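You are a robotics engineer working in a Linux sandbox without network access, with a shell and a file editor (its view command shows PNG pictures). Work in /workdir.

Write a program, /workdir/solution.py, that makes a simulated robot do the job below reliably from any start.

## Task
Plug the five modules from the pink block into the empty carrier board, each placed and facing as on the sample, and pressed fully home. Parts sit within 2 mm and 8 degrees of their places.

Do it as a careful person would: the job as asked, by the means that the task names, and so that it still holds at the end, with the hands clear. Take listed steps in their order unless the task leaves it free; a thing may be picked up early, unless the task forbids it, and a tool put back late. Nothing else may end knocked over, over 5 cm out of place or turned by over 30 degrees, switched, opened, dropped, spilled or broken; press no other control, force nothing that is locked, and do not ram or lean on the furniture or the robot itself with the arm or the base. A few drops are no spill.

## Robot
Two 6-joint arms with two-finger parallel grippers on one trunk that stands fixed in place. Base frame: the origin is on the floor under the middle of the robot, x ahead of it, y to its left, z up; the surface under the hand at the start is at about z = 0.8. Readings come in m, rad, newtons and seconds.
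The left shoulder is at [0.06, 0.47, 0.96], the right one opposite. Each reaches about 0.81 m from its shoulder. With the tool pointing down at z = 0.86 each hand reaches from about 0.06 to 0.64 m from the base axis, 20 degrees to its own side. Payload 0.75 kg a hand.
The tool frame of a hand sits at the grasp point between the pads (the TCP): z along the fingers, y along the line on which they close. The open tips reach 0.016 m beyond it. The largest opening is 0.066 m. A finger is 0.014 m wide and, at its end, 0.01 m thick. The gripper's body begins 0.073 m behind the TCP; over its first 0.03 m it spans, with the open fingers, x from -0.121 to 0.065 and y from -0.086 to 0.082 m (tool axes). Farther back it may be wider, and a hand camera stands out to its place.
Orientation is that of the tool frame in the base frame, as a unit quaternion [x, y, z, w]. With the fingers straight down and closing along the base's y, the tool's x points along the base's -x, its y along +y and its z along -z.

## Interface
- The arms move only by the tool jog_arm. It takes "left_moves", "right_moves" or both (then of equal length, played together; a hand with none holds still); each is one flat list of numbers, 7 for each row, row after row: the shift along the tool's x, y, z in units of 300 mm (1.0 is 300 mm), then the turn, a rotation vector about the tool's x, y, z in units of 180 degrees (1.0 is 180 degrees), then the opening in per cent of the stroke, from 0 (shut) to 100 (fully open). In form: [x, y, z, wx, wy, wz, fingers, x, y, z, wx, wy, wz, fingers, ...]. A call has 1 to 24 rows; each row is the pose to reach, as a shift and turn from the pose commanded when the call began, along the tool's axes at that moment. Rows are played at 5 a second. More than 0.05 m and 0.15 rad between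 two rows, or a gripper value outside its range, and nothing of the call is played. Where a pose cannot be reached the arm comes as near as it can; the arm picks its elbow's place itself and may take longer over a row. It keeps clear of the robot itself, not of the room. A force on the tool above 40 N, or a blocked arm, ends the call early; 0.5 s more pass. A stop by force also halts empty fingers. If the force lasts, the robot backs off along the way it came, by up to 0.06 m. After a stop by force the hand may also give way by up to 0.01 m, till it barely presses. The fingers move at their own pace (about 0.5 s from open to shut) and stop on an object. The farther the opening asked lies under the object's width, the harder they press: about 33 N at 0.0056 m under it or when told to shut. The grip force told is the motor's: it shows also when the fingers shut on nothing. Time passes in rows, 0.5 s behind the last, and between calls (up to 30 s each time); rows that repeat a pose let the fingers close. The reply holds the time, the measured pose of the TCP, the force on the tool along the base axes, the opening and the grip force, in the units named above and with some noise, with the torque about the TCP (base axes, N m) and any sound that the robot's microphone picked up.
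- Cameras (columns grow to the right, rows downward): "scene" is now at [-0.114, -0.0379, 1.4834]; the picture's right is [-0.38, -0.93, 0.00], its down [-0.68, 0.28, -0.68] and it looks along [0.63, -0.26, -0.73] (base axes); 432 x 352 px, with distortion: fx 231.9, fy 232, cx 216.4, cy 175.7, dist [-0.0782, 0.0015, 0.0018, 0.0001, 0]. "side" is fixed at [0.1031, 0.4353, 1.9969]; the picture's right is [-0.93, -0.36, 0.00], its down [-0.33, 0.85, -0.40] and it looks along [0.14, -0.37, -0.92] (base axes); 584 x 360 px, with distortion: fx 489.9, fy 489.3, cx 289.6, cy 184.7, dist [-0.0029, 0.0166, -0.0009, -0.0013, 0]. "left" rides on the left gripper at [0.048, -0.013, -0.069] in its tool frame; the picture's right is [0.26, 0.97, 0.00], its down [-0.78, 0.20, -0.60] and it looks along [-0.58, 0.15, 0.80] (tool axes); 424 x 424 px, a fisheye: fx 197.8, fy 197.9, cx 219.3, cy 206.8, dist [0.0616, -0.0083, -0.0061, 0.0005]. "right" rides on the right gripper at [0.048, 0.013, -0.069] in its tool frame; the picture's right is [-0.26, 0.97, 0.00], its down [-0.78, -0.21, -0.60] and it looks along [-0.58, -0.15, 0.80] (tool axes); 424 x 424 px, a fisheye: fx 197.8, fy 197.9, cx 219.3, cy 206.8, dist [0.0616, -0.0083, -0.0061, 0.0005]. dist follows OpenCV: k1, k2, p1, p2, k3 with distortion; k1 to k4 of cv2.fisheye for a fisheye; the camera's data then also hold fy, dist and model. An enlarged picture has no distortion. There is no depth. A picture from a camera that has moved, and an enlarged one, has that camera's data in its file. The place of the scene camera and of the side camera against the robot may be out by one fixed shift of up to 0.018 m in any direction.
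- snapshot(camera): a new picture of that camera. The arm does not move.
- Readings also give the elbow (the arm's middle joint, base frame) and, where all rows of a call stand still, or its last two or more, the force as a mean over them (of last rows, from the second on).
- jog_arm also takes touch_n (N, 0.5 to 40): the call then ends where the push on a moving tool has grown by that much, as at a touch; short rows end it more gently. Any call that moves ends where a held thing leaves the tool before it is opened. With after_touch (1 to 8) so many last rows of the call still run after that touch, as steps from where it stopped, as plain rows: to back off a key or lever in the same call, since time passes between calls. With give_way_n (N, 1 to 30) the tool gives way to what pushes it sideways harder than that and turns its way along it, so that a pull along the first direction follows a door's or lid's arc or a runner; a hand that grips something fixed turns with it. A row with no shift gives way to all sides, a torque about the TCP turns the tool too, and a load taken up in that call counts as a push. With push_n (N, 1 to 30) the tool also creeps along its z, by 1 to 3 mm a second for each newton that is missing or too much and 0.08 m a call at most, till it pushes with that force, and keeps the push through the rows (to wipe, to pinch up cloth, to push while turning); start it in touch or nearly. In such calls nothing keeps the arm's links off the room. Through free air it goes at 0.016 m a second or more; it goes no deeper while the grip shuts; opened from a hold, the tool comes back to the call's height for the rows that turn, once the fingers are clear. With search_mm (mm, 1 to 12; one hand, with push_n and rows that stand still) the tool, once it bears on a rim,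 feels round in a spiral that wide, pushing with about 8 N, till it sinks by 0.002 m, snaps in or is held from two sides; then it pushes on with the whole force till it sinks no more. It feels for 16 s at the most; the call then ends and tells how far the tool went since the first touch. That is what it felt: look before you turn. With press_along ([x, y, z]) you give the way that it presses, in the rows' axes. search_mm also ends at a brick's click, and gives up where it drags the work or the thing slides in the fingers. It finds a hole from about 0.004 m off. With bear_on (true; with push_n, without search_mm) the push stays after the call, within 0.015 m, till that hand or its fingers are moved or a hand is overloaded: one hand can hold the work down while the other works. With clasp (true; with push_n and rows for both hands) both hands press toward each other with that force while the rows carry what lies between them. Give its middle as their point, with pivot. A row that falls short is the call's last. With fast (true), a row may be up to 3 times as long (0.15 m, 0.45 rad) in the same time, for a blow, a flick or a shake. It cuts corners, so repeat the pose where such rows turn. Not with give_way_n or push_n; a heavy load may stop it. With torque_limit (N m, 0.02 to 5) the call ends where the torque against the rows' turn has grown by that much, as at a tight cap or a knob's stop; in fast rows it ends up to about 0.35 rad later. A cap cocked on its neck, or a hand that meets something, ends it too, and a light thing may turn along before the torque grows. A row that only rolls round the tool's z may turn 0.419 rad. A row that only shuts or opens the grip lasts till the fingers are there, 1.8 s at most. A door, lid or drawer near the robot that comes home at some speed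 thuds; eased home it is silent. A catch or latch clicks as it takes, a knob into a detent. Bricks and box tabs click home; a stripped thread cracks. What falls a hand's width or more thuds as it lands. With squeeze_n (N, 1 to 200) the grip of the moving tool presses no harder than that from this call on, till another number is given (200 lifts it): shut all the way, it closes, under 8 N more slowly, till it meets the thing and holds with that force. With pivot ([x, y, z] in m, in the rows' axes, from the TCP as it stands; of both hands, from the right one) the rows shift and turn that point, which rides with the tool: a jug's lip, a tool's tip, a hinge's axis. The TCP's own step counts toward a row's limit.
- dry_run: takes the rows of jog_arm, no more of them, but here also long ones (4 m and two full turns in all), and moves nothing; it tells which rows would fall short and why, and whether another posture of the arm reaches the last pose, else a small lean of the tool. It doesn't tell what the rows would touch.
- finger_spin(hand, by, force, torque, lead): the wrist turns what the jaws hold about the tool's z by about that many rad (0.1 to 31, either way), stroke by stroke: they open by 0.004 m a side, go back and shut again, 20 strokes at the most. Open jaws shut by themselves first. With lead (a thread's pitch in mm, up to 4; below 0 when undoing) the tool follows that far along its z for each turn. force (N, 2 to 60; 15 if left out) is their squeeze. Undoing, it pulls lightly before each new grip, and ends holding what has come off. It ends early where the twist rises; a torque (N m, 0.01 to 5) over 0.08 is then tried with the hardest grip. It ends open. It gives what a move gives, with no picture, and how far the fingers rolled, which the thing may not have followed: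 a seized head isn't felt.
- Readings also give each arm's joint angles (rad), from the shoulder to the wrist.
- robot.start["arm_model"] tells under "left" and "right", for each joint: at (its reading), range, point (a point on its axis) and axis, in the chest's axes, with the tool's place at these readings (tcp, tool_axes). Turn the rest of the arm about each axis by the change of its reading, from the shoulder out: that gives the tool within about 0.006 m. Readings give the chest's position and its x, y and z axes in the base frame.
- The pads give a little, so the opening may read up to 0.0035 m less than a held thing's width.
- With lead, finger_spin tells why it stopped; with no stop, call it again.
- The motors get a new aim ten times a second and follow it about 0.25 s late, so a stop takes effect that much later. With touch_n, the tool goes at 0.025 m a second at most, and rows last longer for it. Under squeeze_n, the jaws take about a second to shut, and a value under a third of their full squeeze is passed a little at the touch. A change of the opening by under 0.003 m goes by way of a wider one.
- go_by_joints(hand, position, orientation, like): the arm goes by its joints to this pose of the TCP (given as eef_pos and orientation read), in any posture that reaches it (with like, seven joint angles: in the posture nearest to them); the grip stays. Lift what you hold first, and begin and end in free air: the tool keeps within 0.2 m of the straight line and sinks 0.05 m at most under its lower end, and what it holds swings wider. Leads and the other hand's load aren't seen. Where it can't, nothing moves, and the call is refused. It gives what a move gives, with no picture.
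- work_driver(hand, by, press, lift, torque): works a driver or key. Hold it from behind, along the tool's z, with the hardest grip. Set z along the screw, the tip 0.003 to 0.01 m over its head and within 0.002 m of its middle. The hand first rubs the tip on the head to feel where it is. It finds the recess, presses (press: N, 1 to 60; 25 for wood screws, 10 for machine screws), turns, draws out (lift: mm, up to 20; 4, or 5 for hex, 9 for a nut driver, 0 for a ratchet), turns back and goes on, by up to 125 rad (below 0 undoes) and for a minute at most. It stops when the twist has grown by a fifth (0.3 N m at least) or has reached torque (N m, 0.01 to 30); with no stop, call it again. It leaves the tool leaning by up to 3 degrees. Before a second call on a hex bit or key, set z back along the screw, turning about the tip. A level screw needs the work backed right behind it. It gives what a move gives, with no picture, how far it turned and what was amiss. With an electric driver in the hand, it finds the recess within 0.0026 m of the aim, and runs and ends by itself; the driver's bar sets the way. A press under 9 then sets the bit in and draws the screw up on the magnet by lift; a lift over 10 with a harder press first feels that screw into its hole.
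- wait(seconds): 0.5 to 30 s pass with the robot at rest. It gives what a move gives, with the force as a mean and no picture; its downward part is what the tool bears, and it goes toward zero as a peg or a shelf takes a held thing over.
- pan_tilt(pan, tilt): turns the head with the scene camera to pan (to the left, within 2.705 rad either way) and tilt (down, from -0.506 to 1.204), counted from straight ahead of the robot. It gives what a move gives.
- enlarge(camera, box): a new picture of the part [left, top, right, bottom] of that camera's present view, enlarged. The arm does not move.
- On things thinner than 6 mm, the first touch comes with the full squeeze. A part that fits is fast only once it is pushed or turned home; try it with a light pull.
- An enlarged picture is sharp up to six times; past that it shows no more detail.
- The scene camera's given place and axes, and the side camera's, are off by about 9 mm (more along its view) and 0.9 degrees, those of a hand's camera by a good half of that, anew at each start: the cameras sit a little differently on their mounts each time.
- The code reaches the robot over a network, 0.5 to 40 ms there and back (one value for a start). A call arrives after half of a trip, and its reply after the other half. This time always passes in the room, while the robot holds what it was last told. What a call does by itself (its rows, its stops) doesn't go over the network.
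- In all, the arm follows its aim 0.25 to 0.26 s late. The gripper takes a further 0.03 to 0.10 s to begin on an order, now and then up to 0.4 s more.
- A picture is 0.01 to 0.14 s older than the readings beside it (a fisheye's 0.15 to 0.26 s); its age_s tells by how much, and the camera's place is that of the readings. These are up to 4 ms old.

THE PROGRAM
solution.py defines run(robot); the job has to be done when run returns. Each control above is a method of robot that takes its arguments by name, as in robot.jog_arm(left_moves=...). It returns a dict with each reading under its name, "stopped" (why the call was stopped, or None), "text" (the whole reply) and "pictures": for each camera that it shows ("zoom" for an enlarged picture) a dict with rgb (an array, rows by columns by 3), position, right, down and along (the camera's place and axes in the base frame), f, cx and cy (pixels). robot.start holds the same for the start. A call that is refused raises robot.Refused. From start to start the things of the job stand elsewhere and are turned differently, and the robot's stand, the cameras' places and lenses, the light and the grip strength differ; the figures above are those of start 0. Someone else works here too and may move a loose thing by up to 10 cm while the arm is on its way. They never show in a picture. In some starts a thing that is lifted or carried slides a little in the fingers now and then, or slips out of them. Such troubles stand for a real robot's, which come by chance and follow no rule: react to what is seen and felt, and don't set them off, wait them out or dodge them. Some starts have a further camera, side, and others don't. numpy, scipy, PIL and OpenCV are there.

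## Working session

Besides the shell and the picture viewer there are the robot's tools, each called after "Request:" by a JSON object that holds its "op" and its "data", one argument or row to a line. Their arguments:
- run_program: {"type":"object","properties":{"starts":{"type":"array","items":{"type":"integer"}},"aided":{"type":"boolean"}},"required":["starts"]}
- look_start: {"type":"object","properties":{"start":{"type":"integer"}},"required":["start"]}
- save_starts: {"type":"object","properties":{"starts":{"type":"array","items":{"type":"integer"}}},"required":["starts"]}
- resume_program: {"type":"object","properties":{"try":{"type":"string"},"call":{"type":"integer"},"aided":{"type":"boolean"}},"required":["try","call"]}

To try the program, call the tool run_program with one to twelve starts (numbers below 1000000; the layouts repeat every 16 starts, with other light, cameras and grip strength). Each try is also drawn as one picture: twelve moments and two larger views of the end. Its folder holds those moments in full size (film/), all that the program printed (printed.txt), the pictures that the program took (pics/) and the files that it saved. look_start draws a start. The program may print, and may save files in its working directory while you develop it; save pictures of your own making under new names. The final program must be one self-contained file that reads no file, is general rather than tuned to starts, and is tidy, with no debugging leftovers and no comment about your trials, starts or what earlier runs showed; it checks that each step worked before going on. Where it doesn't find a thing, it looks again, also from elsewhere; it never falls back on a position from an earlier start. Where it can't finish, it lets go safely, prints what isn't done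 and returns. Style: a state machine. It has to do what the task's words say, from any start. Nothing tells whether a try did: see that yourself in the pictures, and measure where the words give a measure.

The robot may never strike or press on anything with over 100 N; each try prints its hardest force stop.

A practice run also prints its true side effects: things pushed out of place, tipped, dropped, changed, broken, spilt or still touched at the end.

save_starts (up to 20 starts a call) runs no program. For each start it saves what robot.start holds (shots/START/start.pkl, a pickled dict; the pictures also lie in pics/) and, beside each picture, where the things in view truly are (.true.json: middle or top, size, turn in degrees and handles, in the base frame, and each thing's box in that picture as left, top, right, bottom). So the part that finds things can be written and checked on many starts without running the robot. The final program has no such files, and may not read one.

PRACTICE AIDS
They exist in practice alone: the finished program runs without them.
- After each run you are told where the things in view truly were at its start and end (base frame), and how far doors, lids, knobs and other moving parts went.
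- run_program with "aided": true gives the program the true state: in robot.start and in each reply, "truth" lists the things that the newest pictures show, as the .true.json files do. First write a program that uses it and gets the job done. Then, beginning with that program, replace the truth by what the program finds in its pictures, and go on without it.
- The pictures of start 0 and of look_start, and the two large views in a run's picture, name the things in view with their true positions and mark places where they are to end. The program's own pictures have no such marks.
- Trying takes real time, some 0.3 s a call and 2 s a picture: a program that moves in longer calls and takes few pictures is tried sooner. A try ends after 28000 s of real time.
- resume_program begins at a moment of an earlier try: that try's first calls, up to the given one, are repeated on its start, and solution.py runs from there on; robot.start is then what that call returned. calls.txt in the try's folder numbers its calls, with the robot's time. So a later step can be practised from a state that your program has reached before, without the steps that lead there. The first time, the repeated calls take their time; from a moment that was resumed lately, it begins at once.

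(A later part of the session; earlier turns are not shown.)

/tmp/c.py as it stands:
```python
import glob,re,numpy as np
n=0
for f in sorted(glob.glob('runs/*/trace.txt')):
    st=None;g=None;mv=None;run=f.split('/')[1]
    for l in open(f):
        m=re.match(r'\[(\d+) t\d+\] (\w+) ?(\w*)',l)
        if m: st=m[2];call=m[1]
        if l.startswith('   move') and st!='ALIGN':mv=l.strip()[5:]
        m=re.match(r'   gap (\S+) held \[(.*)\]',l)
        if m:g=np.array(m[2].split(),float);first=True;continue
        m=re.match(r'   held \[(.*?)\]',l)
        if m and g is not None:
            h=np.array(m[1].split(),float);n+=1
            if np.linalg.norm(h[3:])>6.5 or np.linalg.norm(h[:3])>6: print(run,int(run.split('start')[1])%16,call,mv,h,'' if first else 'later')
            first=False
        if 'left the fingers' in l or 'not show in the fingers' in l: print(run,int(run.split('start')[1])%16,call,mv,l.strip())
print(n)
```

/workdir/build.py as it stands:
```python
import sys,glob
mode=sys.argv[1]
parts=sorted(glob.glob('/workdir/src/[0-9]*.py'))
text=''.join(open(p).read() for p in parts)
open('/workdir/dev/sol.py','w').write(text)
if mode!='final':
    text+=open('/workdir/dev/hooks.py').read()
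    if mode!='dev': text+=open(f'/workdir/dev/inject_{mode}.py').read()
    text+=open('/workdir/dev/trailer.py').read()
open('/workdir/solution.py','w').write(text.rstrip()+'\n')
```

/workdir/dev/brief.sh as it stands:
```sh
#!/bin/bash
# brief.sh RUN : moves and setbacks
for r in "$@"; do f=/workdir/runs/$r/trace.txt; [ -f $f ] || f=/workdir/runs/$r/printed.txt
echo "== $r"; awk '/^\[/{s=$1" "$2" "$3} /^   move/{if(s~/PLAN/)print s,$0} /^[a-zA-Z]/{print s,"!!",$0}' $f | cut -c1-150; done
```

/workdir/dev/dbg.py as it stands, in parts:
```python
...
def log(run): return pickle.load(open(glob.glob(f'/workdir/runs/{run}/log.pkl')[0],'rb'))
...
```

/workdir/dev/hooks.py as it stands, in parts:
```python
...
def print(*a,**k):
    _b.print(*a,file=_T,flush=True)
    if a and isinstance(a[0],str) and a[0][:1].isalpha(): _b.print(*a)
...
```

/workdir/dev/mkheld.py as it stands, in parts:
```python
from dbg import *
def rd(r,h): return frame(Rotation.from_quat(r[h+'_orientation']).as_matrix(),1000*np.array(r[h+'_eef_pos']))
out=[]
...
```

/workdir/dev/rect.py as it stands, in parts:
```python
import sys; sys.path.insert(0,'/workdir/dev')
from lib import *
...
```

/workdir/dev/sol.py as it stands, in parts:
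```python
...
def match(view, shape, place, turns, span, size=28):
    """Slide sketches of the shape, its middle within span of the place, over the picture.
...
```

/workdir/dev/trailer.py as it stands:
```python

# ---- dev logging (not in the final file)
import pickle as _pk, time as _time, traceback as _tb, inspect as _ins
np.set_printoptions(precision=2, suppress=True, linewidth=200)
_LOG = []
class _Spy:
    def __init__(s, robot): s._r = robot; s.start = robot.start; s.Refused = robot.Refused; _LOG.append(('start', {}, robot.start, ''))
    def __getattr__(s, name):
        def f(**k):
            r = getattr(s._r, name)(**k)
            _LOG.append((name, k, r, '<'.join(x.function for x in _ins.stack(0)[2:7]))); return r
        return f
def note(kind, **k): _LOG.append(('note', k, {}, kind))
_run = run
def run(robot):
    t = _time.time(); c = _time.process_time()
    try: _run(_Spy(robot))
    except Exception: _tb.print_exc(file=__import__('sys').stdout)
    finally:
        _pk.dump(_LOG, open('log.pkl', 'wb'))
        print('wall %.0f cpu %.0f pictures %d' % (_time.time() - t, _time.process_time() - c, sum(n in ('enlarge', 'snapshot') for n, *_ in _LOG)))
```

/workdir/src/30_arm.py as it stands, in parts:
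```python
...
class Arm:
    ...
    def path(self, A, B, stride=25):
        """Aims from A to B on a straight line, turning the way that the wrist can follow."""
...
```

```bash
cd /workdir; for r in 310009 330004 35 33 38 29; do r=030_start$r; echo == $r; awk '/^\[/{s=$1" "$3" "$4} /^   move/{if(s~/PLAN|ALIGN/)print s,$0} /^   held/{print s,$0} /^   grip/{print s,$0} /^[a-zA-Z]/{print s,"!!",$0}' runs/$r/trace.txt | sed 's/goal.*//' | awk '/ grip /{printf " | %s %s %s",substr($2,1,1),$5,$7; next} /held/{sub(/.*held/,""); printf " | %s",$0; next} {printf "\n%s",$0}' | tr -s ' ' | cut -c1-220; echo; done
```

```text
== 030_start310009

[51 PLAN move blue RY c9.7 g1.5 d2.5 0/1.32>1/0.84 REST1 | G -0.2 7.4 | C -0.2 7.5 | [ 1.1 -0.3 0.2 -0.7 -0.2 -0. ] 
[77 PLAN blue move blue LY c1.6 g0.0 d5.5 -11/0.70>-12/0.89 | G -0.9 7.0 | C -0.9 7.1
[92 ALIGN blue move blue LY c25.2 g0.0 d5.5 -14/0.99>-14/0.99 | [-4.2 -0. -3.4 -7.5 -0.1 1.9] | C -0.9 6.7 | [-0. 0. -0. -0.3 0. 0. ] 
[95 PLUG_IN blue !! plug_in (screen): the module did not snap home | C -1.4 26.6 | [ 0. -0. -0. -0.4 0. -0.2] 
[127 PLUG_IN blue !! plug_in (screen): the module did not snap home
[171 PLAN move blue RX c9.3 g1.0 d5.5 -20/1.37>16/1.19 REST1 | G -0.3 7.5 | C -0.3 7.8 | [-0.7 -0.1 -1.9 -0.2 -0.1 0.3] 
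[194 PLAN blue move blue LY c1.6 g0.0 d5.5 -18/0.86>-18/1.38 | G -0.5 7.2 | C -0.5 7.4 | [-3.9 0.2 -2.4 -0.2 0.3 -0.1] | P -1.0 26.3
[233 PLAN blue move green RY c4.3 g0.0 d5.5 -26/1.16>-29/0.76 | G -0.3 7.0 | C -0.3 7.5 | [-1.5 0.1 -3.5 -1.1 -5. 0.3] | P -1.1 27.4
[272 PLAN green move yellow LX c11.3 g1.0 d5.5 -24/0.87>-24/0.83 REST0 | G -0.6 8.1 | C -0.6 7.7 | [-2. 0.2 -1.1 -0.2 -0.6 -0.5] 
[298 PLAN yellow move yellow LY c2.4 g0.0 d5.5 18/0.71>18/1.20 | G -0.5 7.3 | C -0.5 7.2 | [ 0.9 0.1 -0.8 -0.1 0.7 -0.3] | P -1.2 26.9
[336 PLAN yellow move purple RY c16.6 g1.2 d5.5 -29/0.49>-29/0.90 REST0 | G -0.6 8.0 | C -0.6 7.5 | [-1.8 -0.5 -1.5 -0.9 -0.8 0.4] 
[361 PLAN purple move purple LY c1.6 g0.0 d5.5 17/0.83>18/1.25 | G -0.6 8.0 | C -0.6 7.6 | [ 1.6 -0. -1.1 0.3 1.4 -0.2] | P -1.1 25.9
[400 PLAN purple move red RY c25.0 g0.0 d5.5 -39/1.40>45/0.88 REST15 | G -0.5 7.7 | C -0.5 7.3 | [-2.1 -0.6 -0.8 1. -0.9 1. ] 
[426 PLAN red move red LY c1.6 g0.0 d5.5 18/0.86>18/1.51 | G -0.7 7.2 | C -0.7 6.9
[443 ALIGN red move red LY c19.1 g0.0 d5.5 7/0.49>7/0.49 REST15 | [ 2.7 0.1 -2.2 -6.4 -0.1 -2.7] | C -0.7 7.4
[445 ALIGN red move red LY c2.7 g0.0 d5.5 19/1.60>19/1.60 | [-0.1 -0. 0.3 0.1 0.2 0.2] | C -0.7 7.3
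[447 ALIGN red move red LY c18.0 g0.0 d5.5 19/1.61>19/1.61 | [ 0.2 -0.1 0. -0.1 -0.2 -0.1] | C -0.7 7.1 | [-0.1 0. 0. -0. -0.1 0.1] | P -1.2 26.2
[470 CHECK !! All five modules are plugged in as on the sample.
[470 CHECK !! wall 899 cpu 84 pictures 62

== 030_start330004

[49 PLAN move blue LX c6.0 g2.5 d2.5 -5/0.74>-6/0.99 | G -0.4 6.5 | C -0.4 6.8 | [-0.7 0.1 -0.7 0. 0.7 -0.1] | P -0.9 22.9
[82 PLAN blue move purple RY c9.6 g0.0 d5.5 -11/1.53>-12/0.89 REST0 | G -0.6 6.1 | C -0.6 6.7 | [ 0.5 -0.1 -2.5 0.4 0.3 0.3] 
[107 PLAN purple move purple LY c2.9 g0.0 d5.5 24/0.81>24/1.08 | G -0.4 6.5 | C -0.4 7.0 | [ 1.8 0. -0.9 0.1 0.4 -0.3] | P -1.1 23.0
[141 PLAN purple move green RX c11.5 g1.0 d5.5 -12/0.75>-11/0.93 REST0 | G -0.7 6.9 | C -0.7 6.8 | [-0.6 -0.1 -1.6 -0.4 1.2 0.1] 
[170 PLAN green move green LY c4.4 g0.0 d5.5 -23/0.85>-24/0.86 | G -0.7 6.8 | C -0.7 6.5 | [-2.2 0.5 0.4 1.9 -0.7 -0.8] | P -1.0 23.7
[212 PLAN green move yellow RY c15.9 g0.0 d5.5 -29/0.56>-29/0.71 REST0 | G -0.4 6.4 | C -0.4 7.4 | [ 0.3 -0.2 -0.1 0.9 -0.2 0.3] 
[238 PLAN yellow move yellow LY c3.2 g0.0 d5.5 23/0.76>24/1.08 | G -0.5 6.9 | C -0.5 6.6 | [-1.7 0.1 1.3 0.8 -0.5 0.5] | P -0.8 23.4
[279 PLAN yellow move red LY c17.9 g0.5 d5.5 -35/0.59>-36/1.02 REST0 | G -0.3 6.4 | C -0.3 6.5 | [-1.2 -0. -1. 2.4 2.9 2.9] 
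[304 PLAN red move red LY c3.5 g0.0 d5.5 23/0.72>24/1.38 | G -0.6 6.9 | C -0.6 6.5
[318 ALIGN red move red LY c10.3 g0.0 d5.5 28/0.92>28/0.92 REST0 | [ 3.1 0. 0.5 0.6 -4.7 -0.7] | C -0.6 7.3 | [-0.1 -0. 0.2 -0.4 -0.2 -0.1] 
[338 PLAN red move red LY c3.1 g0.0 d5.5 23/0.78>24/1.38 | G -0.5 6.7 | C -0.5 6.1 | [ 0.5 0. 0.2 -1.6 0.1 -0.9] | P -1.1 23.0
[373 CHECK !! All five modules are plugged in as on the sample.
[373 CHECK !! wall 698 cpu 71 pictures 55

== 030_start35

[47 PLAN move blue RY c1.4 g0.0 d5.5 -5/0.77>-6/1.00 | G -0.4 8.2 | C -0.4 8.6 | [-0.7 -0.2 -1.6 -0.5 -0.1 0. ] | P -1.3 32.1
[87 PLAN blue move green RY c0.0 g0.0 d5.5 0/1.00>0/0.89 | G -0.2 5.6 | C -0.2 5.1 | [ 0.8 -0.2 -1.5 -0.4 -0.3 0.5] | P -1.4 32.7
[126 PLAN green move purple RY c0.9 g0.0 d5.5 -11/0.90>-12/0.79 | G -0.3 5.5 | C -0.3 5.9 | [-0.5 -0.1 -3.7 -0.4 0.2 0.7] | P -1.2 31.1
[168 PLAN purple move yellow RY c0.0 g0.0 d5.5 0/1.93>0/1.12 | G -0.1 9.2 | C -0.1 9.9 | [-0.9 -0.1 -1.1 -0.8 -0. 0.2] | P -1.3 32.3
[210 PLAN yellow move red RY c1.0 g0.0 d5.5 -12/2.16>-12/0.86 | G -0.6 8.6 | C -0.6 9.1 | [ 0.5 -0.1 1.9 0.1 -1.1 0.2] | P -1.3 32.0
[247 CHECK !! All five modules are plugged in as on the sample.
[247 CHECK !! wall 407 cpu 32 pictures 38

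== 030_start33

[52 PLAN move yellow LX c13.8 g5.5 d2.5 11/1.38>-24/1.53 REST0 | G -0.4 9.1 | C -0.4 8.1 | [-3.6 0.5 -0.5 -1.5 -1.9 -0.2] 
[81 PLAN yellow move blue LY c3.0 g1.5 d2.5 0/1.59>0/1.79 | G -0.4 6.5 | C -0.4 6.1 | [ 0.3 0.2 2.5 0.5 3.8 -0.1] | P -1.4 31.9
[120 PLAN blue move purple LY c0.0 g0.0 d5.5 0/0.88>0/1.72 | G -0.7 5.1 | C -0.7 5.5 | [-0.1 0.2 -3.5 -0.6 -0.2 -0.1] | P -1.0 32.0
[150 PLAN purple move green LX c1.0 g1.0 d5.5 0/1.15>0/1.52 | G -0.5 5.5 | C -0.5 5.7 | [-0.3 0.3 -4.7 0.8 1. -0.4] | P -1.3 32.0
[183 PLAN green move red LY c0.7 g0.0 d5.5 -11/0.91>-12/1.80 | G -0.2 5.7 | C -0.2 5.3 | [ 0.1 0.2 -0.2 0.5 -0.1 0.1] | P -1.2 32.2
[224 PLAN red move yellow LX c7.8 g1.0 d5.5 -19/1.50>18/1.11 REST0 | G -0.3 5.4 | C -0.3 5.8 | [-0.6 0.2 -1.8 0.6 -0.2 -0.4] 
[246 PLAN yellow move yellow LY c0.0 g0.0 d5.5 0/1.31>0/1.65 | G -0.7 8.5 | C -1.2 7.3
[257 ALIGN yellow move yellow LYrough c12.2 g0.0 d5.5 -19/1.64>-19/1.64 REST14 | [ 0.1 0. -1.6 -13.6 -1. 0.2] | C -1.2 7.6
[269 PLAN yellow move yellow LX c7.9 g1.0 d5.5 21/1.12>-18/1.11 REST0 | G -0.7 8.9 | C -0.7 9.1 | [ 0.3 0.2 -2. 0. 0.1 0. ] 
[292 PLAN yellow move yellow LY c0.0 g0.0 d5.5 0/1.31>0/1.64 | G -0.6 6.0 | C -0.6 6.4 | [ 0.7 0.1 -1. 0.8 -0.3 0.3] | P -1.2 32.4
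[324 CHECK !! All five modules are plugged in as on the sample.
[324 CHECK !! wall 605 cpu 64 pictures 52

== 030_start38

[55 PLAN move blue RY c3.2 g1.0 d5.5 -6/1.56>-6/0.75 | G -0.6 7.7 | C -0.6 8.0 | [-0.2 -0.4 1. -0.9 -0.6 -0.1] | P -1.0 31.4
[95 PLAN blue move purple RY c3.2 g0.0 d5.5 -24/1.66>-24/0.76 | G -0.5 5.4 | C -0.5 5.6 | [ 0.9 -0.1 -1.3 -0.3 -0.3 0.7] | P -1.0 31.1
[135 PLAN purple move green RY c6.2 g1.5 d2.5 0/1.51>0/0.57 | G -0.4 5.7 | C -0.4 5.3 | [ 3.6 0.1 -1.1 2.1 1.4 0.6] | P -1.1 32.9
[173 PLAN green move red RY c7.9 g0.0 d5.5 -11/0.83>-12/1.08 REST0 | G -0.3 6.2 | C -0.3 6.5 | [-2. -0.2 -0.7 0.9 -0.8 -0.3] 
[202 PLAN red move red RX c6.2 g2.0 d5.5 -7/1.16>30/0.75 | G -0.2 6.5 | C -0.2 6.1 | [ 1.2 -0. -0.4 0.5 -0.2 0.7] | P -1.3 31.7
[244 PLAN red move yellow LY c18.8 g0.0 d5.5 18/0.94>32/0.50 REST14
[249 PLAN yellow move yellow RX c28.0 g4.2 d2.5 -35/0.59>-36/1.04 REST0 | G -0.2 5.3 | C -0.2 6.0 | [-1.8 -0.1 -0.5 0.1 3.1 -0.1] 
[284 PLAN yellow move yellow RX c7.9 g1.0 d5.5 21/1.17>-18/1.52 REST0 | G -0.6 9.1 | C -0.6 9.2 | [ 2. -0.1 -1.9 0.7 0.3 0. ] 
[311 PLAN yellow move yellow RY c0.0 g0.0 d5.5 0/1.29>0/0.88 | G -0.3 6.1 | C -0.3 6.0 | [ 2.6 -0.1 -0.3 -1.5 -0. 0.3] | P -1.4 31.2
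[345 CHECK !! All five modules are plugged in as on the sample.
[345 CHECK !! wall 692 cpu 89 pictures 53

== 030_start29

[48 PLAN move blue LX c6.5 g2.5 d2.5 0/0.65>0/1.28 | G -0.4 7.4 | C -0.4 7.2 | [-1.5 0.1 0. -1.2 -2.1 -0.5] | P -1.0 25.5
[79 PLAN blue move green LY c0.0 g0.0 d5.5 0/1.10>0/0.86 | G -0.4 7.6 | C -0.4 7.0 | [-0.7 0. -0.6 0.4 2.8 -0. ] | P -1.4 25.9
[115 PLAN green move purple LY c0.0 g0.0 d5.5 0/0.89>0/1.17 | G -0.4 7.5 | C -0.4 7.5 | [ 0.8 0.1 -2.4 0.6 -0.6 0. ] | P -1.2 25.2
[148 PLAN purple move yellow RY c5.8 g0.0 d5.5 -29/1.44>-29/0.66 | G -0.4 7.1 | C -0.4 6.8 | [ 2.1 -0.1 3.6 0.2 1.6 0.4] | P -0.9 25.3
[184 PLAN yellow move red RY c15.7 g0.5 d5.5 -36/0.57>-36/0.92 REST0 | G -0.6 7.0 | C -0.6 7.1 | [-1.8 0. -1.1 -0.9 1.3 0. ] 
[210 PLAN red move red LY c0.8 g0.0 d5.5 -11/0.81>-12/1.58 | G -0.6 7.4 | C -0.6 7.9 | [-3.6 0.1 -1.9 0.4 -0.6 -1.1] | P -0.9 25.3
[247 CHECK !! All five modules are plugged in as on the sample.
[247 CHECK !! wall 430 cpu 34 pictures 40
```

```bash
cd /workdir; cat dev/inject_drop.py; python3 build.py drop
```

```text
# ---- injected drops
_carry=Job.carry
def _dropping(self):
    if not hasattr(self,'rng'): self.rng=np.random.default_rng(int(abs(self.bench.carrier[0,3])*1000));self.drops=0
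    if self.drops<3 and self.misses==0 and self.rng.random()<0.55:
        self.drops+=1;arm=self.move.arm;f=self.rng.choice([0.1,0.4,0.7,0.85,1.0])
        real=arm.play
        def cut(aims,opening=None,**k):
            arm.play=real;del arm.play
            real(aims[:max(2,int(len(aims)*f))],opening)
            print('drop injected at',f,self.move.module.colour,(arm.tool@self.held)[:3,3].round())
            real([arm.aim]*3,FULL_GAP);real([arm.aim]*3,0)
            arm.aim,arm.wanted,arm.astray=arm.read(),None,True
            raise Setback('injected')
        arm.play=cut
    return _carry(self)
Job.carry=_dropping
```

Request:
{"op": "run_program", "data": {
  "starts": [64,67,70,73,75,78],
  "aided": true
}}

```text
start 64: the program ran to its end; ended at 1309 s after 640 calls; force stops 0; side effects: none; picture: runs/031_start64/film.png
truly, at the start (base frame, m): purple controller module middle [0.34, -0.213, 0.808], turned -92.0 degrees; green radio module middle [0.286, -0.076, 0.808], turned 161.0 degrees; red thumbstick module middle [0.411, -0.169, 0.819], turned 124.0 degrees; blue screen module middle [0.292, -0.011, 0.807], turned -132.0 degrees; yellow keypad module middle [0.487, -0.026, 0.81], turned -149.0 degrees; white trackball middle [0.413, -0.242, 0.818], turned -110.0 degrees; black parts tray middle [0.413, -0.242, 0.808], turned -110.0 degrees; pink antistatic block middle [0.378, -0.066, 0.804], turned -90.0 degrees; flux brush middle [0.55, 0.0, 0.808], turned -90.0 degrees; small green lead board middle [0.63, -0.15, 0.804], turned -90.0 degrees; solder reel middle [0.697, -0.28, 0.813], turned -90.0 degrees; sponge middle [0.65, 0.02, 0.816]
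truly, at the end (base frame, m): purple controller module middle [0.403, 0.112, 0.82], turned -90.0 degrees; green radio module middle [0.403, 0.05, 0.82], turned -90.0 degrees; red thumbstick module middle [0.355, 0.135, 0.832], turned -90.0 degrees; blue screen module middle [0.355, 0.09, 0.82], turned -90.0 degrees; yellow keypad module middle [0.355, 0.045, 0.823], turned -90.0 degrees; white trackball middle [0.413, -0.242, 0.818], turned -110.0 degrees; black parts tray middle [0.413, -0.242, 0.808], turned -110.0 degrees; direction pad middle [0.587, -0.537, 0.827], turned to 0.0 degrees (shut 0.0, open 5.0); gamepad front shell middle [0.586, -0.556, 0.814], turned -90.0 degrees; thumbstick cap middle [0.664, -0.52, 0.811], turned -90.0 degrees; pink antistatic block middle [0.373, -0.064, 0.804], turned -89.0 degrees; gamepad back shell middle [0.575, -0.713, 0.821], turned -90.0 degrees; bench cloth middle [0.623, 0.238, 0.801]
truly, parts that move: direction pad turns from 0 (shut) to 5 (open) degrees: 0 at the start, 0 to 0 on the way, 0 at the end; right rear paddle slides from 0 (shut) to 1 (open) mm: -0 at the start, -0 to -0 on the way, -0 at the end; tip heat dial turns from 0 (shut) to 180 (open) degrees: 0 at the start, 0 to 0 on the way, 0 at the end
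carry (screen): the left arm stopped: stopped in row 11 (left hand): the held thing left the tool; the commanded pose is now the measured one
drop injected at 1.0 green [404.  36. 845.]
carry (radio): injected
approach (radio): the module is not where it was
approach (radio): the module is not where it was
approach (radio): the module is not where it was
drop injected at 1.0 blue [350. -46. 827.]
carry (screen): injected
drop injected at 0.4 blue [349. -63. 845.]
carry (screen): injected
approach (radio): the module is not where it was
All five modules are plugged in as on the sample.
wall 1377 cpu 412 pictures 138

start 67: the program ran to its end; ended at 518 s after 370 calls; force stops 0; side effects: none; picture: runs/031_start67/film.png
truly, at the start (base frame, m): purple controller module middle [0.495, -0.103, 0.808], turned 170.0 degrees; green radio module middle [0.501, -0.178, 0.808], turned -15.0 degrees; red thumbstick module middle [0.321, -0.274, 0.819], turned -164.0 degrees; blue screen module middle [0.45, -0.046, 0.807], turned -92.0 degrees; yellow keypad module middle [0.377, -0.342, 0.81], turned -99.0 degrees; white trackball middle [0.452, -0.319, 0.818], turned -56.0 degrees; black parts tray middle [0.452, -0.319, 0.808], turned -56.0 degrees; pink antistatic block middle [0.378, -0.166, 0.804], turned -90.0 degrees; small green lead board middle [0.63, -0.25, 0.804], turned -90.0 degrees; flux brush middle [0.55, -0.1, 0.808], turned -90.0 degrees; solder reel middle [0.697, -0.38, 0.813], turned -90.0 degrees
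truly, at the end (base frame, m): purple controller module middle [0.403, 0.012, 0.82], turned -90.0 degrees; green radio module middle [0.403, -0.05, 0.82], turned -90.0 degrees; red thumbstick module middle [0.355, 0.035, 0.832], turned -90.0 degrees; blue screen module middle [0.355, -0.01, 0.82], turned -90.0 degrees; yellow keypad module middle [0.355, -0.055, 0.823], turned -90.0 degrees; white trackball middle [0.452, -0.319, 0.818], turned -56.0 degrees; black parts tray middle [0.452, -0.319, 0.808], turned -56.0 degrees; direction pad middle [0.586, -0.637, 0.827], turned to 0.0 degrees (shut 0.0, open 5.0); pink antistatic block middle [0.378, -0.166, 0.804], turned -90.0 degrees; gamepad front shell middle [0.586, -0.656, 0.814], turned -90.0 degrees; small green lead board middle [0.63, -0.25, 0.804], turned -90.0 degrees; thumbstick cap middle [0.664, -0.62, 0.811], turned -90.0 degrees; solder reel middle [0.697, -0.38, 0.813], turned -90.0 degrees
truly, parts that move: direction pad turns from 0 (shut) to 5 (open) degrees: 0 at the start, 0 to 0 on the way, 0 at the end
approach (screen): the module is not where it was
drop injected at 0.7 blue [400.  -1. 849.]
carry (screen): injected
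drop injected at 1.0 green [401. -39. 845.]
carry (radio): injected
drop injected at 0.1 purple [489. -96. 852.]
carry (controller): injected
plug_in (radio): the module did not snap home
All five modules are plugged in as on the sample.
wall 578 cpu 48 pictures 55

start 70: the program ran to its end; ended at 591 s after 398 calls; force stops 0; side effects: none; picture: runs/031_start70/film.png
truly, at the start (base frame, m): purple controller module middle [0.448, -0.308, 0.808], turned 129.0 degrees; green radio module middle [0.422, -0.228, 0.808], turned -34.0 degrees; red thumbstick module middle [0.545, -0.13, 0.819], turned 31.0 degrees; blue screen module middle [0.321, -0.154, 0.807], turned 96.0 degrees; yellow keypad module middle [0.509, 0.07, 0.81], turned 155.0 degrees; pink antistatic block middle [0.428, -0.166, 0.804], turned -90.0 degrees; white trackball middle [0.531, -0.289, 0.818], turned -77.0 degrees; flux brush middle [0.6, -0.1, 0.808], turned -90.0 degrees; black parts tray middle [0.531, -0.289, 0.808], turned -77.0 degrees; bench cloth middle [0.673, 0.138, 0.801]; sponge middle [0.7, -0.08, 0.816]; small green lead board middle [0.68, -0.25, 0.804], turned -90.0 degrees
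truly, at the end (base frame, m): purple controller module middle [0.453, 0.012, 0.82], turned -90.0 degrees; green radio module middle [0.453, -0.05, 0.821], turned -90.0 degrees; red thumbstick module middle [0.405, 0.035, 0.832], turned -90.0 degrees; blue screen module middle [0.405, -0.01, 0.82], turned -90.0 degrees; yellow keypad module middle [0.405, -0.055, 0.823], turned -90.0 degrees; white trackball middle [0.531, -0.289, 0.818], turned -77.0 degrees; black parts tray middle [0.531, -0.289, 0.808], turned -77.0 degrees; direction pad middle [0.637, -0.637, 0.827], turned to 0.0 degrees (shut 0.0, open 5.0); pink antistatic block middle [0.428, -0.168, 0.804], turned -90.0 degrees; gamepad front shell middle [0.636, -0.656, 0.814], turned -90.0 degrees
truly, parts that move: direction pad turns from 0 (shut) to 5 (open) degrees: 0 at the start, 0 to 0 on the way, 0 at the end
drop injected at 1.0 blue [394.  18. 842.]
carry (screen): injected
drop injected at 1.0 blue [394.  20. 844.]
carry (screen): injected
drop injected at 0.4 blue [394.  13. 854.]
carry (screen): injected
approach (screen): the module is not where it was
All five modules are plugged in as on the sample.
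wall 741 cpu 100 pictures 62

start 73: the program ran to its end; ended at 925 s after 572 calls; force stops 0; side effects: none; picture: runs/031_start73/film.png
truly, at the start (base frame, m): purple controller module middle [0.542, -0.017, 0.808], turned -6.0 degrees; green radio module middle [0.521, -0.139, 0.808], turned 162.0 degrees; red thumbstick module middle [0.317, 0.018, 0.812], turned 19.0 degrees; blue screen module middle [0.336, -0.075, 0.807], turned 110.0 degrees; yellow keypad module middle [0.554, 0.071, 0.81], turned 61.0 degrees; pink antistatic block middle [0.428, -0.066, 0.804], turned -90.0 degrees; flux brush middle [0.6, 0.0, 0.808], turned -90.0 degrees; white trackball middle [0.525, -0.215, 0.818], turned -62.0 degrees; black parts tray middle [0.525, -0.215, 0.808], turned -62.0 degrees; bench cloth middle [0.673, 0.238, 0.801]; sponge middle [0.7, 0.02, 0.816]
truly, at the end (base frame, m): purple controller module middle [0.453, 0.111, 0.82], turned -91.0 degrees; green radio module middle [0.453, 0.05, 0.82], turned -90.0 degrees; red thumbstick module middle [0.405, 0.135, 0.832], turned -92.0 degrees; blue screen module middle [0.405, 0.09, 0.82], turned -90.0 degrees; yellow keypad module middle [0.405, 0.045, 0.823], turned -90.0 degrees; direction pad middle [0.636, -0.537, 0.827], turned to 0.0 degrees (shut 0.0, open 5.0); white trackball middle [0.525, -0.215, 0.818], turned -62.0 degrees; black parts tray middle [0.525, -0.215, 0.808], turned -62.0 degrees; gamepad front shell middle [0.636, -0.556, 0.814], turned -90.0 degrees
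truly, parts that move: direction pad turns from 0 (shut) to 5 (open) degrees: 0 at the start, 0 to 0 on the way, 0 at the end
drop injected at 0.85 blue [395. -26. 855.]
carry (screen): injected
approach (screen): the module is not where it was
grasp (screen): the fingers were held up 6.7 mm above the grasp
grasp (screen): the fingers were held up 4.5 mm above the grasp
drop injected at 0.7 green [464.  -0. 861.]
carry (radio): injected
drop injected at 0.85 blue [394. -27. 846.]
carry (screen): injected
set_down (radio): the module did not meet the pink block
set_down (screen): the module did not meet the pink block
All five modules are plugged in as on the sample.
wall 1013 cpu 176 pictures 81

start 75: the program ran to its end; ended at 658 s after 419 calls; force stops 0; side effects: none; picture: runs/031_start75/film.png
truly, at the start (base frame, m): purple controller module middle [0.444, -0.04, 0.808], turned 104.0 degrees; green radio module middle [0.384, 0.138, 0.808], turned 88.0 degrees; red thumbstick module middle [0.592, 0.031, 0.819], turned -163.0 degrees; blue screen module middle [0.372, -0.015, 0.807], turned 10.0 degrees; yellow keypad module middle [0.401, -0.108, 0.81], turned -46.0 degrees; pink antistatic block middle [0.478, 0.034, 0.804], turned -90.0 degrees; flux brush middle [0.65, 0.1, 0.808], turned -90.0 degrees; white trackball middle [0.603, -0.102, 0.818], turned -72.0 degrees; black parts tray middle [0.603, -0.102, 0.808], turned -72.0 degrees
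truly, at the end (base frame, m): purple controller module middle [0.503, 0.212, 0.82], turned -90.0 degrees; green radio module middle [0.503, 0.15, 0.82], turned -90.0 degrees; red thumbstick module middle [0.455, 0.235, 0.832], turned -89.0 degrees; blue screen module middle [0.455, 0.19, 0.82], turned -90.0 degrees; yellow keypad module middle [0.455, 0.145, 0.823], turned -90.0 degrees; direction pad middle [0.686, -0.437, 0.827], turned to 0.0 degrees (shut 0.0, open 5.0); gamepad front shell middle [0.686, -0.456, 0.814], turned -90.0 degrees; gamepad back shell middle [0.675, -0.613, 0.821], turned -90.0 degrees
truly, parts that move: direction pad turns from 0 (shut) to 5 (open) degrees: 0 at the start, 0 to 0 on the way, 0 at the end
drop injected at 0.85 blue [452.  73. 863.]
carry (screen): injected
approach (radio): the module is not where it was
drop injected at 0.4 green [428. 189. 860.]
carry (radio): injected
drop injected at 1.0 purple [503. 208. 845.]
carry (controller): injected
inspect (radio): the module is not where it was
All five modules are plugged in as on the sample.
wall 783 cpu 139 pictures 66

start 78: the program ran to its end; ended at 748 s after 497 calls; force stops 0; side effects: none; picture: runs/031_start78/film.png
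truly, at the start (base frame, m): purple controller module middle [0.424, -0.168, 0.808], turned -153.0 degrees; green radio module middle [0.336, 0.022, 0.808], turned -68.0 degrees; red thumbstick module middle [0.435, -0.007, 0.819], turned -167.0 degrees; blue screen module middle [0.547, -0.045, 0.807], turned 4.0 degrees; yellow keypad module middle [0.55, 0.059, 0.81], turned -81.0 degrees; pink antistatic block middle [0.428, -0.066, 0.804], turned -90.0 degrees; white trackball middle [0.544, -0.171, 0.818], turned -93.0 degrees; black parts tray middle [0.544, -0.171, 0.808], turned -93.0 degrees; flux brush middle [0.6, 0.0, 0.808], turned -90.0 degrees; small green lead board middle [0.68, -0.15, 0.804], turned -90.0 degrees; sponge middle [0.7, 0.02, 0.816]
truly, at the end (base frame, m): purple controller module middle [0.453, 0.112, 0.82], turned -91.0 degrees; green radio module middle [0.453, 0.05, 0.82], turned -90.0 degrees; red thumbstick module middle [0.405, 0.135, 0.832], turned -90.0 degrees; blue screen module middle [0.405, 0.09, 0.82], turned -90.0 degrees; yellow keypad module middle [0.405, 0.045, 0.823], turned -90.0 degrees; direction pad middle [0.637, -0.537, 0.827], turned to 0.0 degrees (shut 0.0, open 5.0); gamepad front shell middle [0.636, -0.556, 0.814], turned -90.0 degrees; white trackball middle [0.544, -0.171, 0.818], turned -93.0 degrees; black parts tray middle [0.544, -0.171, 0.808], turned -93.0 degrees
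truly, parts that move: direction pad turns from 0 (shut) to 5 (open) degrees: 0 at the start, 0 to 0 on the way, 0 at the end
approach (radio): the module is not where it was
drop injected at 0.4 green [338.  92. 857.]
carry (radio): injected
grasp (screen): the fingers closed to 20.0 mm
drop injected at 1.0 red [412. 137. 846.]
carry (thumbstick): injected
drop injected at 1.0 yellow [412.  48. 842.]
carry (keypad): injected
All five modules are plugged in as on the sample.
wall 878 cpu 132 pictures 77
```

```bash
cd /workdir; bash dev/brief.sh 031_start64; n=$(grep -n 'left the tool' runs/031_start64/trace.txt | head -1 | cut -d: -f1); sed -n "$((n-26)),$((n+22))p" runs/031_start64/trace.txt | cut -c1-140
```

```text
== 031_start64
[52 t91] PLAN    move blue LY c3.0 g1.5 d2.5 0/0.99>0/1.31 
[61 t121] CARRY !! carry (screen): the left arm stopped: stopped in row 11 (left hand): the held thing left the tool; the commanded pose is now the me
[70 t134] PLAN    move yellow RY c2.0 g0.0 d5.5 -17/0.74>-17/0.88 
[92 t189] PLAN    move yellow LY c0.8 g0.0 d5.5 12/0.84>12/0.85 
[131 t250] PLAN    move green LY c4.9 g1.5 d2.5 5/0.65>6/0.80 
[139 t274] CARRY !! drop injected at 1.0 green [404.  36. 845.]
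[139 t274] CARRY !! carry (radio): injected
[161 t335] PLAN    move purple RY c5.3 g0.0 d5.5 0/1.73>0/0.93 REST0
[188 t388] PLAN    move purple LY c0.2 g0.0 d5.5 -5/0.82>-6/1.14 
[225 t435] PLAN    move red RY c5.3 g0.0 d5.5 0/1.34>0/0.94 REST0
[252 t488] PLAN    move red LY c0.2 g0.0 d5.5 -6/0.82>-6/1.56 
[289 t536] PLAN    move green LY c27.8 g3.7 d2.5 46/0.70>-12/0.92 REST84
[289 t536] APPROACH !! approach (radio): the module is not where it was
[309 t612] PLAN    move green RY c7.8 g0.0 d5.5 30/0.78>0/0.93 REST0
[309 t612] APPROACH !! approach (radio): the module is not where it was
[338 t714] PLAN    move green RX c11.0 g2.5 d2.5 32/0.77>29/0.59 
[338 t714] APPROACH !! approach (radio): the module is not where it was
[366 t813] PLAN    move blue RYplug c40.4 g0.0 d5.5 -7/0.81>-6/0.97 REST178
[378 t848] CARRY !! drop injected at 1.0 blue [350. -46. 827.]
[378 t848] CARRY !! carry (screen): injected
[392 t876] PLAN    move blue RYplug c33.1 g0.0 d5.5 41/0.79>-53/1.50 REST84
[405 t912] CARRY !! drop injected at 0.4 blue [349. -63. 845.]
[405 t912] CARRY !! carry (screen): injected
[418 t938] PLAN    move blue RX c8.1 g1.0 d5.5 14/0.89>-22/1.33 REST1
[441 t976] PLAN    move blue LY c0.3 g0.0 d5.5 -6/0.80>-6/1.40 
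[481 t1020] PLAN    move green RYplug c30.8 g0.0 d5.5 -44/0.56>-41/1.62 REST84
[481 t1020] APPROACH !! approach (radio): the module is not where it was
[509 t1109] PLAN    move green LX c28.2 g5.7 d2.5 41/0.82>-30/1.33 REST59
[540 t1164] PLAN    move green RX c15.8 g5.5 d2.5 -23/1.17>36/1.35 REST0
[568 t1208] PLAN    move green LY c0.6 g0.0 d5.5 5/0.77>6/0.80 
[596 t1254] PLAN    move green LX c6.2 g1.0 d5.5 -20/1.05>35/1.37 
[636 t1297] CHECK !! All five modules are plugged in as on the sample.
[636 t1297] CHECK !! wall 1377 cpu 412 pictures 138
     no purple [352.  28. 824.]
     no purple [352.  72. 826.]
     no purple [403.  30. 820.]
     no purple [352. 117. 822.]
     fit identify purple e0.98 c0.53 d6.30 [ 363.4 -238.9  784. ] yaw -91.8 tilt 0.0
     no purple [ 536. -390.  821.]
     no purple [377. -82. 823.]
     no purple [297. -70. 812.]
     no purple [402.  96. 822.]
     no purple [401.  35. 820.]
     no purple [395. 127. 816.]
     no purple [685. -21. 802.]
[52 t91] PLAN 
   move blue LY c3.0 g1.5 d2.5 0/0.99>0/1.31 
[52 t91] APPROACH blue
     fit identify blue e0.98 c0.85 d0.20 [293.3 -28.6 812.8] yaw -131.8 tilt 0.0
     fit follow_block block e1.00 c0.00 d0.52 [379.8 -83.7 809.1] yaw -89.8 tilt 0.0
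   move blue LY c3.0 g1.5 d2.5 0/0.99>0/1.31 
[55 t114] GRASP blue
        [-0.4  0.1 19.9] 6.4
        [-0.4 -0.5 10.6] 4.9
        [-0.8  0.3  5.8] 3.0
        [-1.3  1.7  0.4] 4.0
   grip -0.8 mm 7.1 N
   gap -0.8000000000000007 held [-0.6  0.   0.3 -0.6 -0.2 -0.3]
[61 t121] CARRY blue
carry (screen): the left arm stopped: stopped in row 11 (left hand): the held thing left the tool; the commanded pose is now the measured on
[62 t123] RECOVER blue
[67 t129] SEARCH 
     fit follow_block block e0.98 c0.00 d0.78 [377.3 -79.  808.1] yaw -89.9 tilt 0.5
     fit identify blue e0.98 c0.76 d4.99 [299.8  34.9 802.8] yaw 114.4 tilt 175.9
[70 t134] PLAN 
   move yellow RY c2.0 g0.0 d5.5 -17/0.74>-17/0.88 
[70 t134] APPROACH yellow
     fit identify yellow e0.96 c0.80 d0.26 [489.8 -43.1 811.7] yaw -148.7 tilt 0.0
     fit follow_block block e1.00 c0.00 d0.91 [376.6 -80.7 809. ] yaw -90.0 tilt 0.0
   move yellow RY c2.0 g0.0 d5.5 -17/0.75>-17/0.88 
[72 t163] GRASP yellow
        [-1.5  3.  11.9] 5.4
        [ 0.2  0.7 10.7] 4.0
        [-0.1 -0.   8.2] 5.3
        [-0.1 -0.1  2.3] 6.5
        [-0.1 -1.3 -3.2] 3.9
   grip -1.2 mm 6.5 N
   gap -1.1999999999999993 held [-1.7  0.  -3.7 -0.1 -0.5 -0.3]
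[80 t171] CARRY yellow
   grip -1.2 mm 6.4 N
[81 t175] ALIGN yellow
     fit fit_held yellow e0.87 c0.00 d0.40 [354.7  26.1 841.6] yaw -90.5 tilt 16.6
```

```bash
cd /workdir; python3 /tmp/c.py | grep -e ^03 -e '^[0-9]*$'; cat > /tmp/f.py <<'E'
import glob,re,numpy as np
for lo,hi in(('016','030'),('030','099')):
  H=[]
  for f in sorted(glob.glob('runs/0*/trace.txt')):
    if not 'runs/'+lo<=f<'runs/'+hi:continue
    first=False
    for l in open(f):
        if l.startswith('   gap'):first=True
        m=re.match(r'   held \[(.*?)\]',l)
        if m and first:H.append(np.array(m[1].split(),float));first=False
  H=np.array(H);print(len(H));print(np.percentile(H,[1,5,25,50,75,95,99],axis=0).round(1));print([(abs(H[:,3])>t).mean().round(3) for t in(2,3,4,6)])
E
python3 /tmp/f.py; cd dev; python3 - <<'E'
from dbg import *
L=[x for x in log('031_start64') if x[0]!='note']
for i in range(58,64):
    n,k,r,t=L[i];print(i,n,len(k.get('left_moves',[]))//7,k.get('squeeze_n'),r.get('left_eef_pos'),r.get('left_finger_gap'),r.get('left_grasp_force'),r.get('left_force'),r.get('heard'),r.get('stopped'))
print(np.array(L[62][1]['left_moves']).reshape(-1,7)*(300,300,300,180,180,180,1))
E
```

```text
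030_start310009 9 92 blue LY c1.8 g0.0 d5.5 -11/0.68>-12/0.89 [-4.2 -0.  -3.4 -7.5 -0.1  1.9] 
030_start310009 9 443 red LY c1.6 g0.0 d5.5 17/0.85>18/1.51 [ 2.7  0.1 -2.2 -6.4 -0.1 -2.7] 
030_start33 1 257 yellow LY c0.0 g0.0 d5.5 0/1.31>0/1.65 [  0.1   0.   -1.6 -13.6  -1.    0.2] 
031_start64 0 81 yellow RY c2.0 g0.0 d5.5 -17/0.75>-17/0.88 [ -1.   -0.3  -4.4 -15.3  -0.4   5.4] 
031_start64 0 583 green LY c0.8 g0.0 d5.5 6/0.75>6/0.80 [ 2.2  0.4 -2.1 28.5  0.3  2.9] 
031_start67 3 141 green RY c0.0 g0.0 d5.5 0/1.02>0/0.91 [-4.7  0.   9.1 -3.6 15.7  0.2] 
031_start70 6 236 green RY c7.1 g1.5 d2.5 0/1.50>0/0.53 [ 0.7 -0.2  0.3  1.2  7.2  1.8] 
031_start73 9 434 red LY c4.9 g0.0 d5.5 -30/0.75>-29/0.79 [-0.   0.7  3.6 -1.7  7.1 -0.9] 
031_start73 9 512 blue RYplug c32.2 g0.0 d5.5 40/1.29>-53/1.54 REST84 [ -6.   -0.5   3.7   0.9 -23.5  -0.4] later
031_start75 11 58 blue LY c1.0 g0.0 d5.5 6/0.71>6/1.36 [ 1.  -0.1 -3.6 -8.8  3.1 -1.3] 
031_start75 11 118 purple LY c3.0 g0.0 d5.5 23/0.81>24/0.81 [-7.1 -0.   1.6 -8.8 21.5 -3. ] 
031_start78 14 179 yellow LY c3.7 g0.0 d5.5 -23/0.69>-24/1.32 [ 2.3  0.1  6.3 -0.7  7.6 -0.2] 
031_start78 14 372 blue LY c1.6 g0.0 d5.5 12/0.70>12/1.32 [-0.8  0.  -0.3 -9.1  1.7 -2.7] 
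602
319
[[-4.3 -1.1 -5.1 -5.8 -6.  -2.6]
 [-3.  -0.6 -3.7 -2.9 -2.3 -1.3]
 [-1.5 -0.2 -2.2 -1.  -0.6 -0.3]
 [-0.5 -0.1 -1.2  0.   0.   0. ]
 [ 0.6  0.2 -0.4  0.8  0.4  0.4]
 [ 2.4  0.5  1.4  2.3  1.6  1.1]
 [ 5.5  0.7  5.8  4.   4.2  1.9]]
[np.float64(0.185), np.float64(0.06), np.float64(0.034), np.float64(0.013)]
108
[[ -4.7  -0.7  -4.4 -13.3  -4.6  -2.7]
 [ -3.6  -0.4  -3.5  -7.1  -2.1  -1.1]
 [ -1.2  -0.1  -1.9  -0.8  -0.6  -0.3]
 [ -0.1   0.   -0.9   0.    0.    0. ]
 [  1.    0.1   0.1   0.5   0.8   0.4]
 [  2.7   0.4   2.8   1.1   3.6   1.7]
 [  3.1   0.5   6.2   2.4  15.1   3.3]]
[np.float64(0.111), np.float64(0.093), np.float64(0.083), np.float64(0.074)]
58 jog_arm 1 None [0.2855, -0.0181, 0.8342] 0.0399 0.1 [-3.7, 7.8, 3.0] None None
59 jog_arm 1 None [0.285, -0.0168, 0.8287] 0.0397 0.1 [-6.7, 13.2, 4.0] None None
60 jog_arm 1 None [0.285, -0.0169, 0.8287] 0.0397 0.1 [-5.2, 7.5, 1.1] None None
61 jog_arm 3 8 [0.2854, -0.0169, 0.8287] 0.0292 7.1 [-3.5, 5.6, 0.7] None None
62 jog_arm 12 None [0.3371, 0.0672, 0.8683] 0.0183 0.1 [-9.9, 14.3, 0.4] None stopped in row 11 (left hand): the held thing left the tool; the commanded pose is now the measured one
63 wait 0 None [0.3363, 0.0658, 0.8683] 0.0001 19.8 [-5.1, 7.4, 1.7] None None
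[[ -0.96   5.34 -10.75  -1.35  -0.67  -0.07   0.  ]
 [ -2.44   4.97 -32.93  -1.32  -0.73   0.11   0.  ]
 [ -6.43   3.48 -54.94  -1.26  -0.8    0.59   0.  ]
 [ 15.09  -1.79 -51.65  -0.6   -0.42  -5.84   0.  ]
 [ 32.19  -4.21 -52.71  -0.74  -0.4  -11.92   0.  ]
 [ 49.28  -6.62 -53.79  -0.89  -0.4  -18.01   0.  ]
 [ 66.38  -9.03 -54.88  -1.03  -0.41 -24.09   0.  ]
 [ 83.47 -11.45 -55.99  -1.18  -0.43 -30.18   0.  ]
 [100.56 -13.86 -57.1   -1.33  -0.47 -36.26   0.  ]
 [117.66 -16.27 -58.24  -1.49  -0.53 -42.34   0.  ]
 [119.87 -18.66 -34.77  -0.32   0.24 -42.54   0.  ]
 [119.87 -18.66 -34.77  -0.32   0.24 -42.54   0.  ]]
```

```bash
cd /workdir/dev; cat > /tmp/g.py <<'E'
import sys; sys.path[:0]=['/workdir','/workdir/dev']
from dbg import *
import re
rows=[]
for f in sorted(glob.glob('/workdir/runs/0*/trace.txt')):
    run=f.split('/')[-2]
    if run<'018' or not os.path.exists(f.replace('trace.txt','log.pkl')):continue
    try:L=[x for x in log(run) if x[0]!='note']
    except Exception as e: print(run,e);continue
    st=None;cur=None
    for l in open(f):
        m=re.match(r'\[(\d+) t\d+\] (\w+) ?(\w*)',l)
        if m:
            st=m[2];call=int(m[1])
            if st=='CARRY' and cur and 'R' not in cur:
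                h='left' if cur['mv'][1][0]=='L' else 'right';r=L[call][2]
                cur['R']=Rotation.from_quat(r[h+'_orientation']).as_matrix()
        if l.startswith('   move') and st!='ALIGN':mv=l.split()[1:]
        m=re.match(r'     fit identify \w+ .*tilt ([\d.]+)',l)
        if m and st=='APPROACH':tilt=float(m[1])
        m=re.match(r'        \[(.*)\]',l)
        if m and st=='GRASP':off=np.array(m[1].split(),float)
        m=re.match(r'   gap (\S+) held',l)
        if m:cur=dict(run=run,mv=mv,off=off,gap=float(m[1]),tilt=tilt,call=call)
        m=re.match(r'   held \[(.*?)\]',l)
        if m and cur and 'R' in cur:
            cur['h']=np.array(m[1].split(),float);rows.append(cur);cur=None
    del L
pickle.dump(rows,open('/tmp/rows.pkl','wb'))
E
python3 /tmp/g.py; cat > /tmp/h.py <<'E'
import pickle,numpy as np
import cv2
rows=pickle.load(open('/tmp/rows.pkl','rb'))
im=np.full((900,1200,3),255,np.uint8)
for k,(light,ax) in enumerate([(0,'Y'),(1,'Y'),(0,'X'),(1,'X')]):
    R=[r for r in rows if (r['run']>='030')==light and r['mv'][1][1:]==ax and r['tilt']<10]
    ox,oy=300+600*(k%2),225+450*(k//2)
    cv2.line(im,(ox-280,oy),(ox+280,oy),(0,0,0));cv2.line(im,(ox,oy-210),(ox,oy+210),(0,0,0))
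    cv2.putText(im,f"{'light' if light else 'firm'} {ax} n={len(R)}",(ox-280,oy-200),0,.6,(0,0,0))
    for t in range(-3,4):cv2.putText(im,str(t),(ox+80*t,oy+14),0,.4,(0,0,0))
    for t in range(-15,16,5):cv2.putText(im,str(t),(ox+3,oy-13*t),0,.4,(0,0,0))
    for r in R:
        dy=r['off']@r['R'][:,1]
        cv2.circle(im,(int(ox+80*dy),int(oy-13*np.clip(r['h'][3],-16,16))),4,(255,0,0) if r['mv'][1][0]=='L' else (0,0,255),-1)
        if abs(r['h'][3])>4:print(r['run'],r['call'],r['mv'][:4],round(dy,1),round(r['gap'],1),r['h'])
cv2.imwrite('/workdir/v/t.png',im)
E
python3 /tmp/h.py
```

```text
018_start38 230 ['green', 'RY', 'c0.7', 'g0.0'] 0.9 -1.5 [ 0.9 -0.2 -2.6 -6.8  0.3  1.8]
023_start53 192 ['purple', 'RY', 'c4.7', 'g0.0'] -0.2 -1.2 [-0.8 -0.1 -1.7  5.6  0.2 -1.9]
023_start53 229 ['green', 'RY', 'c6.9', 'g0.0'] 0.3 -1.7 [ 2.7  0.  -1.   8.   0.3 -1.6]
023_start60 66 ['blue', 'LY', 'c1.6', 'g0.0'] 0.4 -1.3 [-0.1 -0.2 -2.8 -5.1  1.6 -1.3]
029_start310009 106 ['green', 'RY', 'c4.5', 'g0.0'] 0.1 -1.1 [-1.5  1.3 -4.7 -5.1 -7.8 -2.8]
029_start350004 271 ['purple', 'LY', 'c2.9', 'g0.0'] 1.9 -1.1 [ 3.4  0.2 -0.4 -4.9  0.3 -2.6]
030_start310009 81 ['blue', 'LY', 'c1.8', 'g0.0'] -0.3 -0.9 [-4.2 -0.  -3.4 -7.5 -0.1  1.9]
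030_start310009 431 ['red', 'LY', 'c1.6', 'g0.0'] 0.8 -0.7 [ 2.7  0.1 -2.2 -6.4 -0.1 -2.7]
030_start33 248 ['yellow', 'LY', 'c0.0', 'g0.0'] -1.0 -0.7 [  0.1   0.   -1.6 -13.6  -1.    0.2]
031_start64 72 ['yellow', 'RY', 'c2.0', 'g0.0'] -0.8 -1.2 [ -1.   -0.3  -4.4 -15.3  -0.4   5.4]
031_start64 573 ['green', 'LY', 'c0.8', 'g0.0'] 0.9 -2.2 [ 2.2  0.4 -2.1 28.5  0.3  2.9]
031_start75 49 ['blue', 'LY', 'c1.0', 'g0.0'] -1.0 -1.0 [ 1.  -0.1 -3.6 -8.8  3.1 -1.3]
031_start75 102 ['purple', 'LY', 'c3.0', 'g0.0'] -0.5 -0.5 [-7.1 -0.   1.6 -8.8 21.5 -3. ]
031_start78 360 ['blue', 'LY', 'c1.6', 'g0.0'] -0.6 -0.9 [-0.8  0.  -0.3 -9.1  1.7 -2.7]
```

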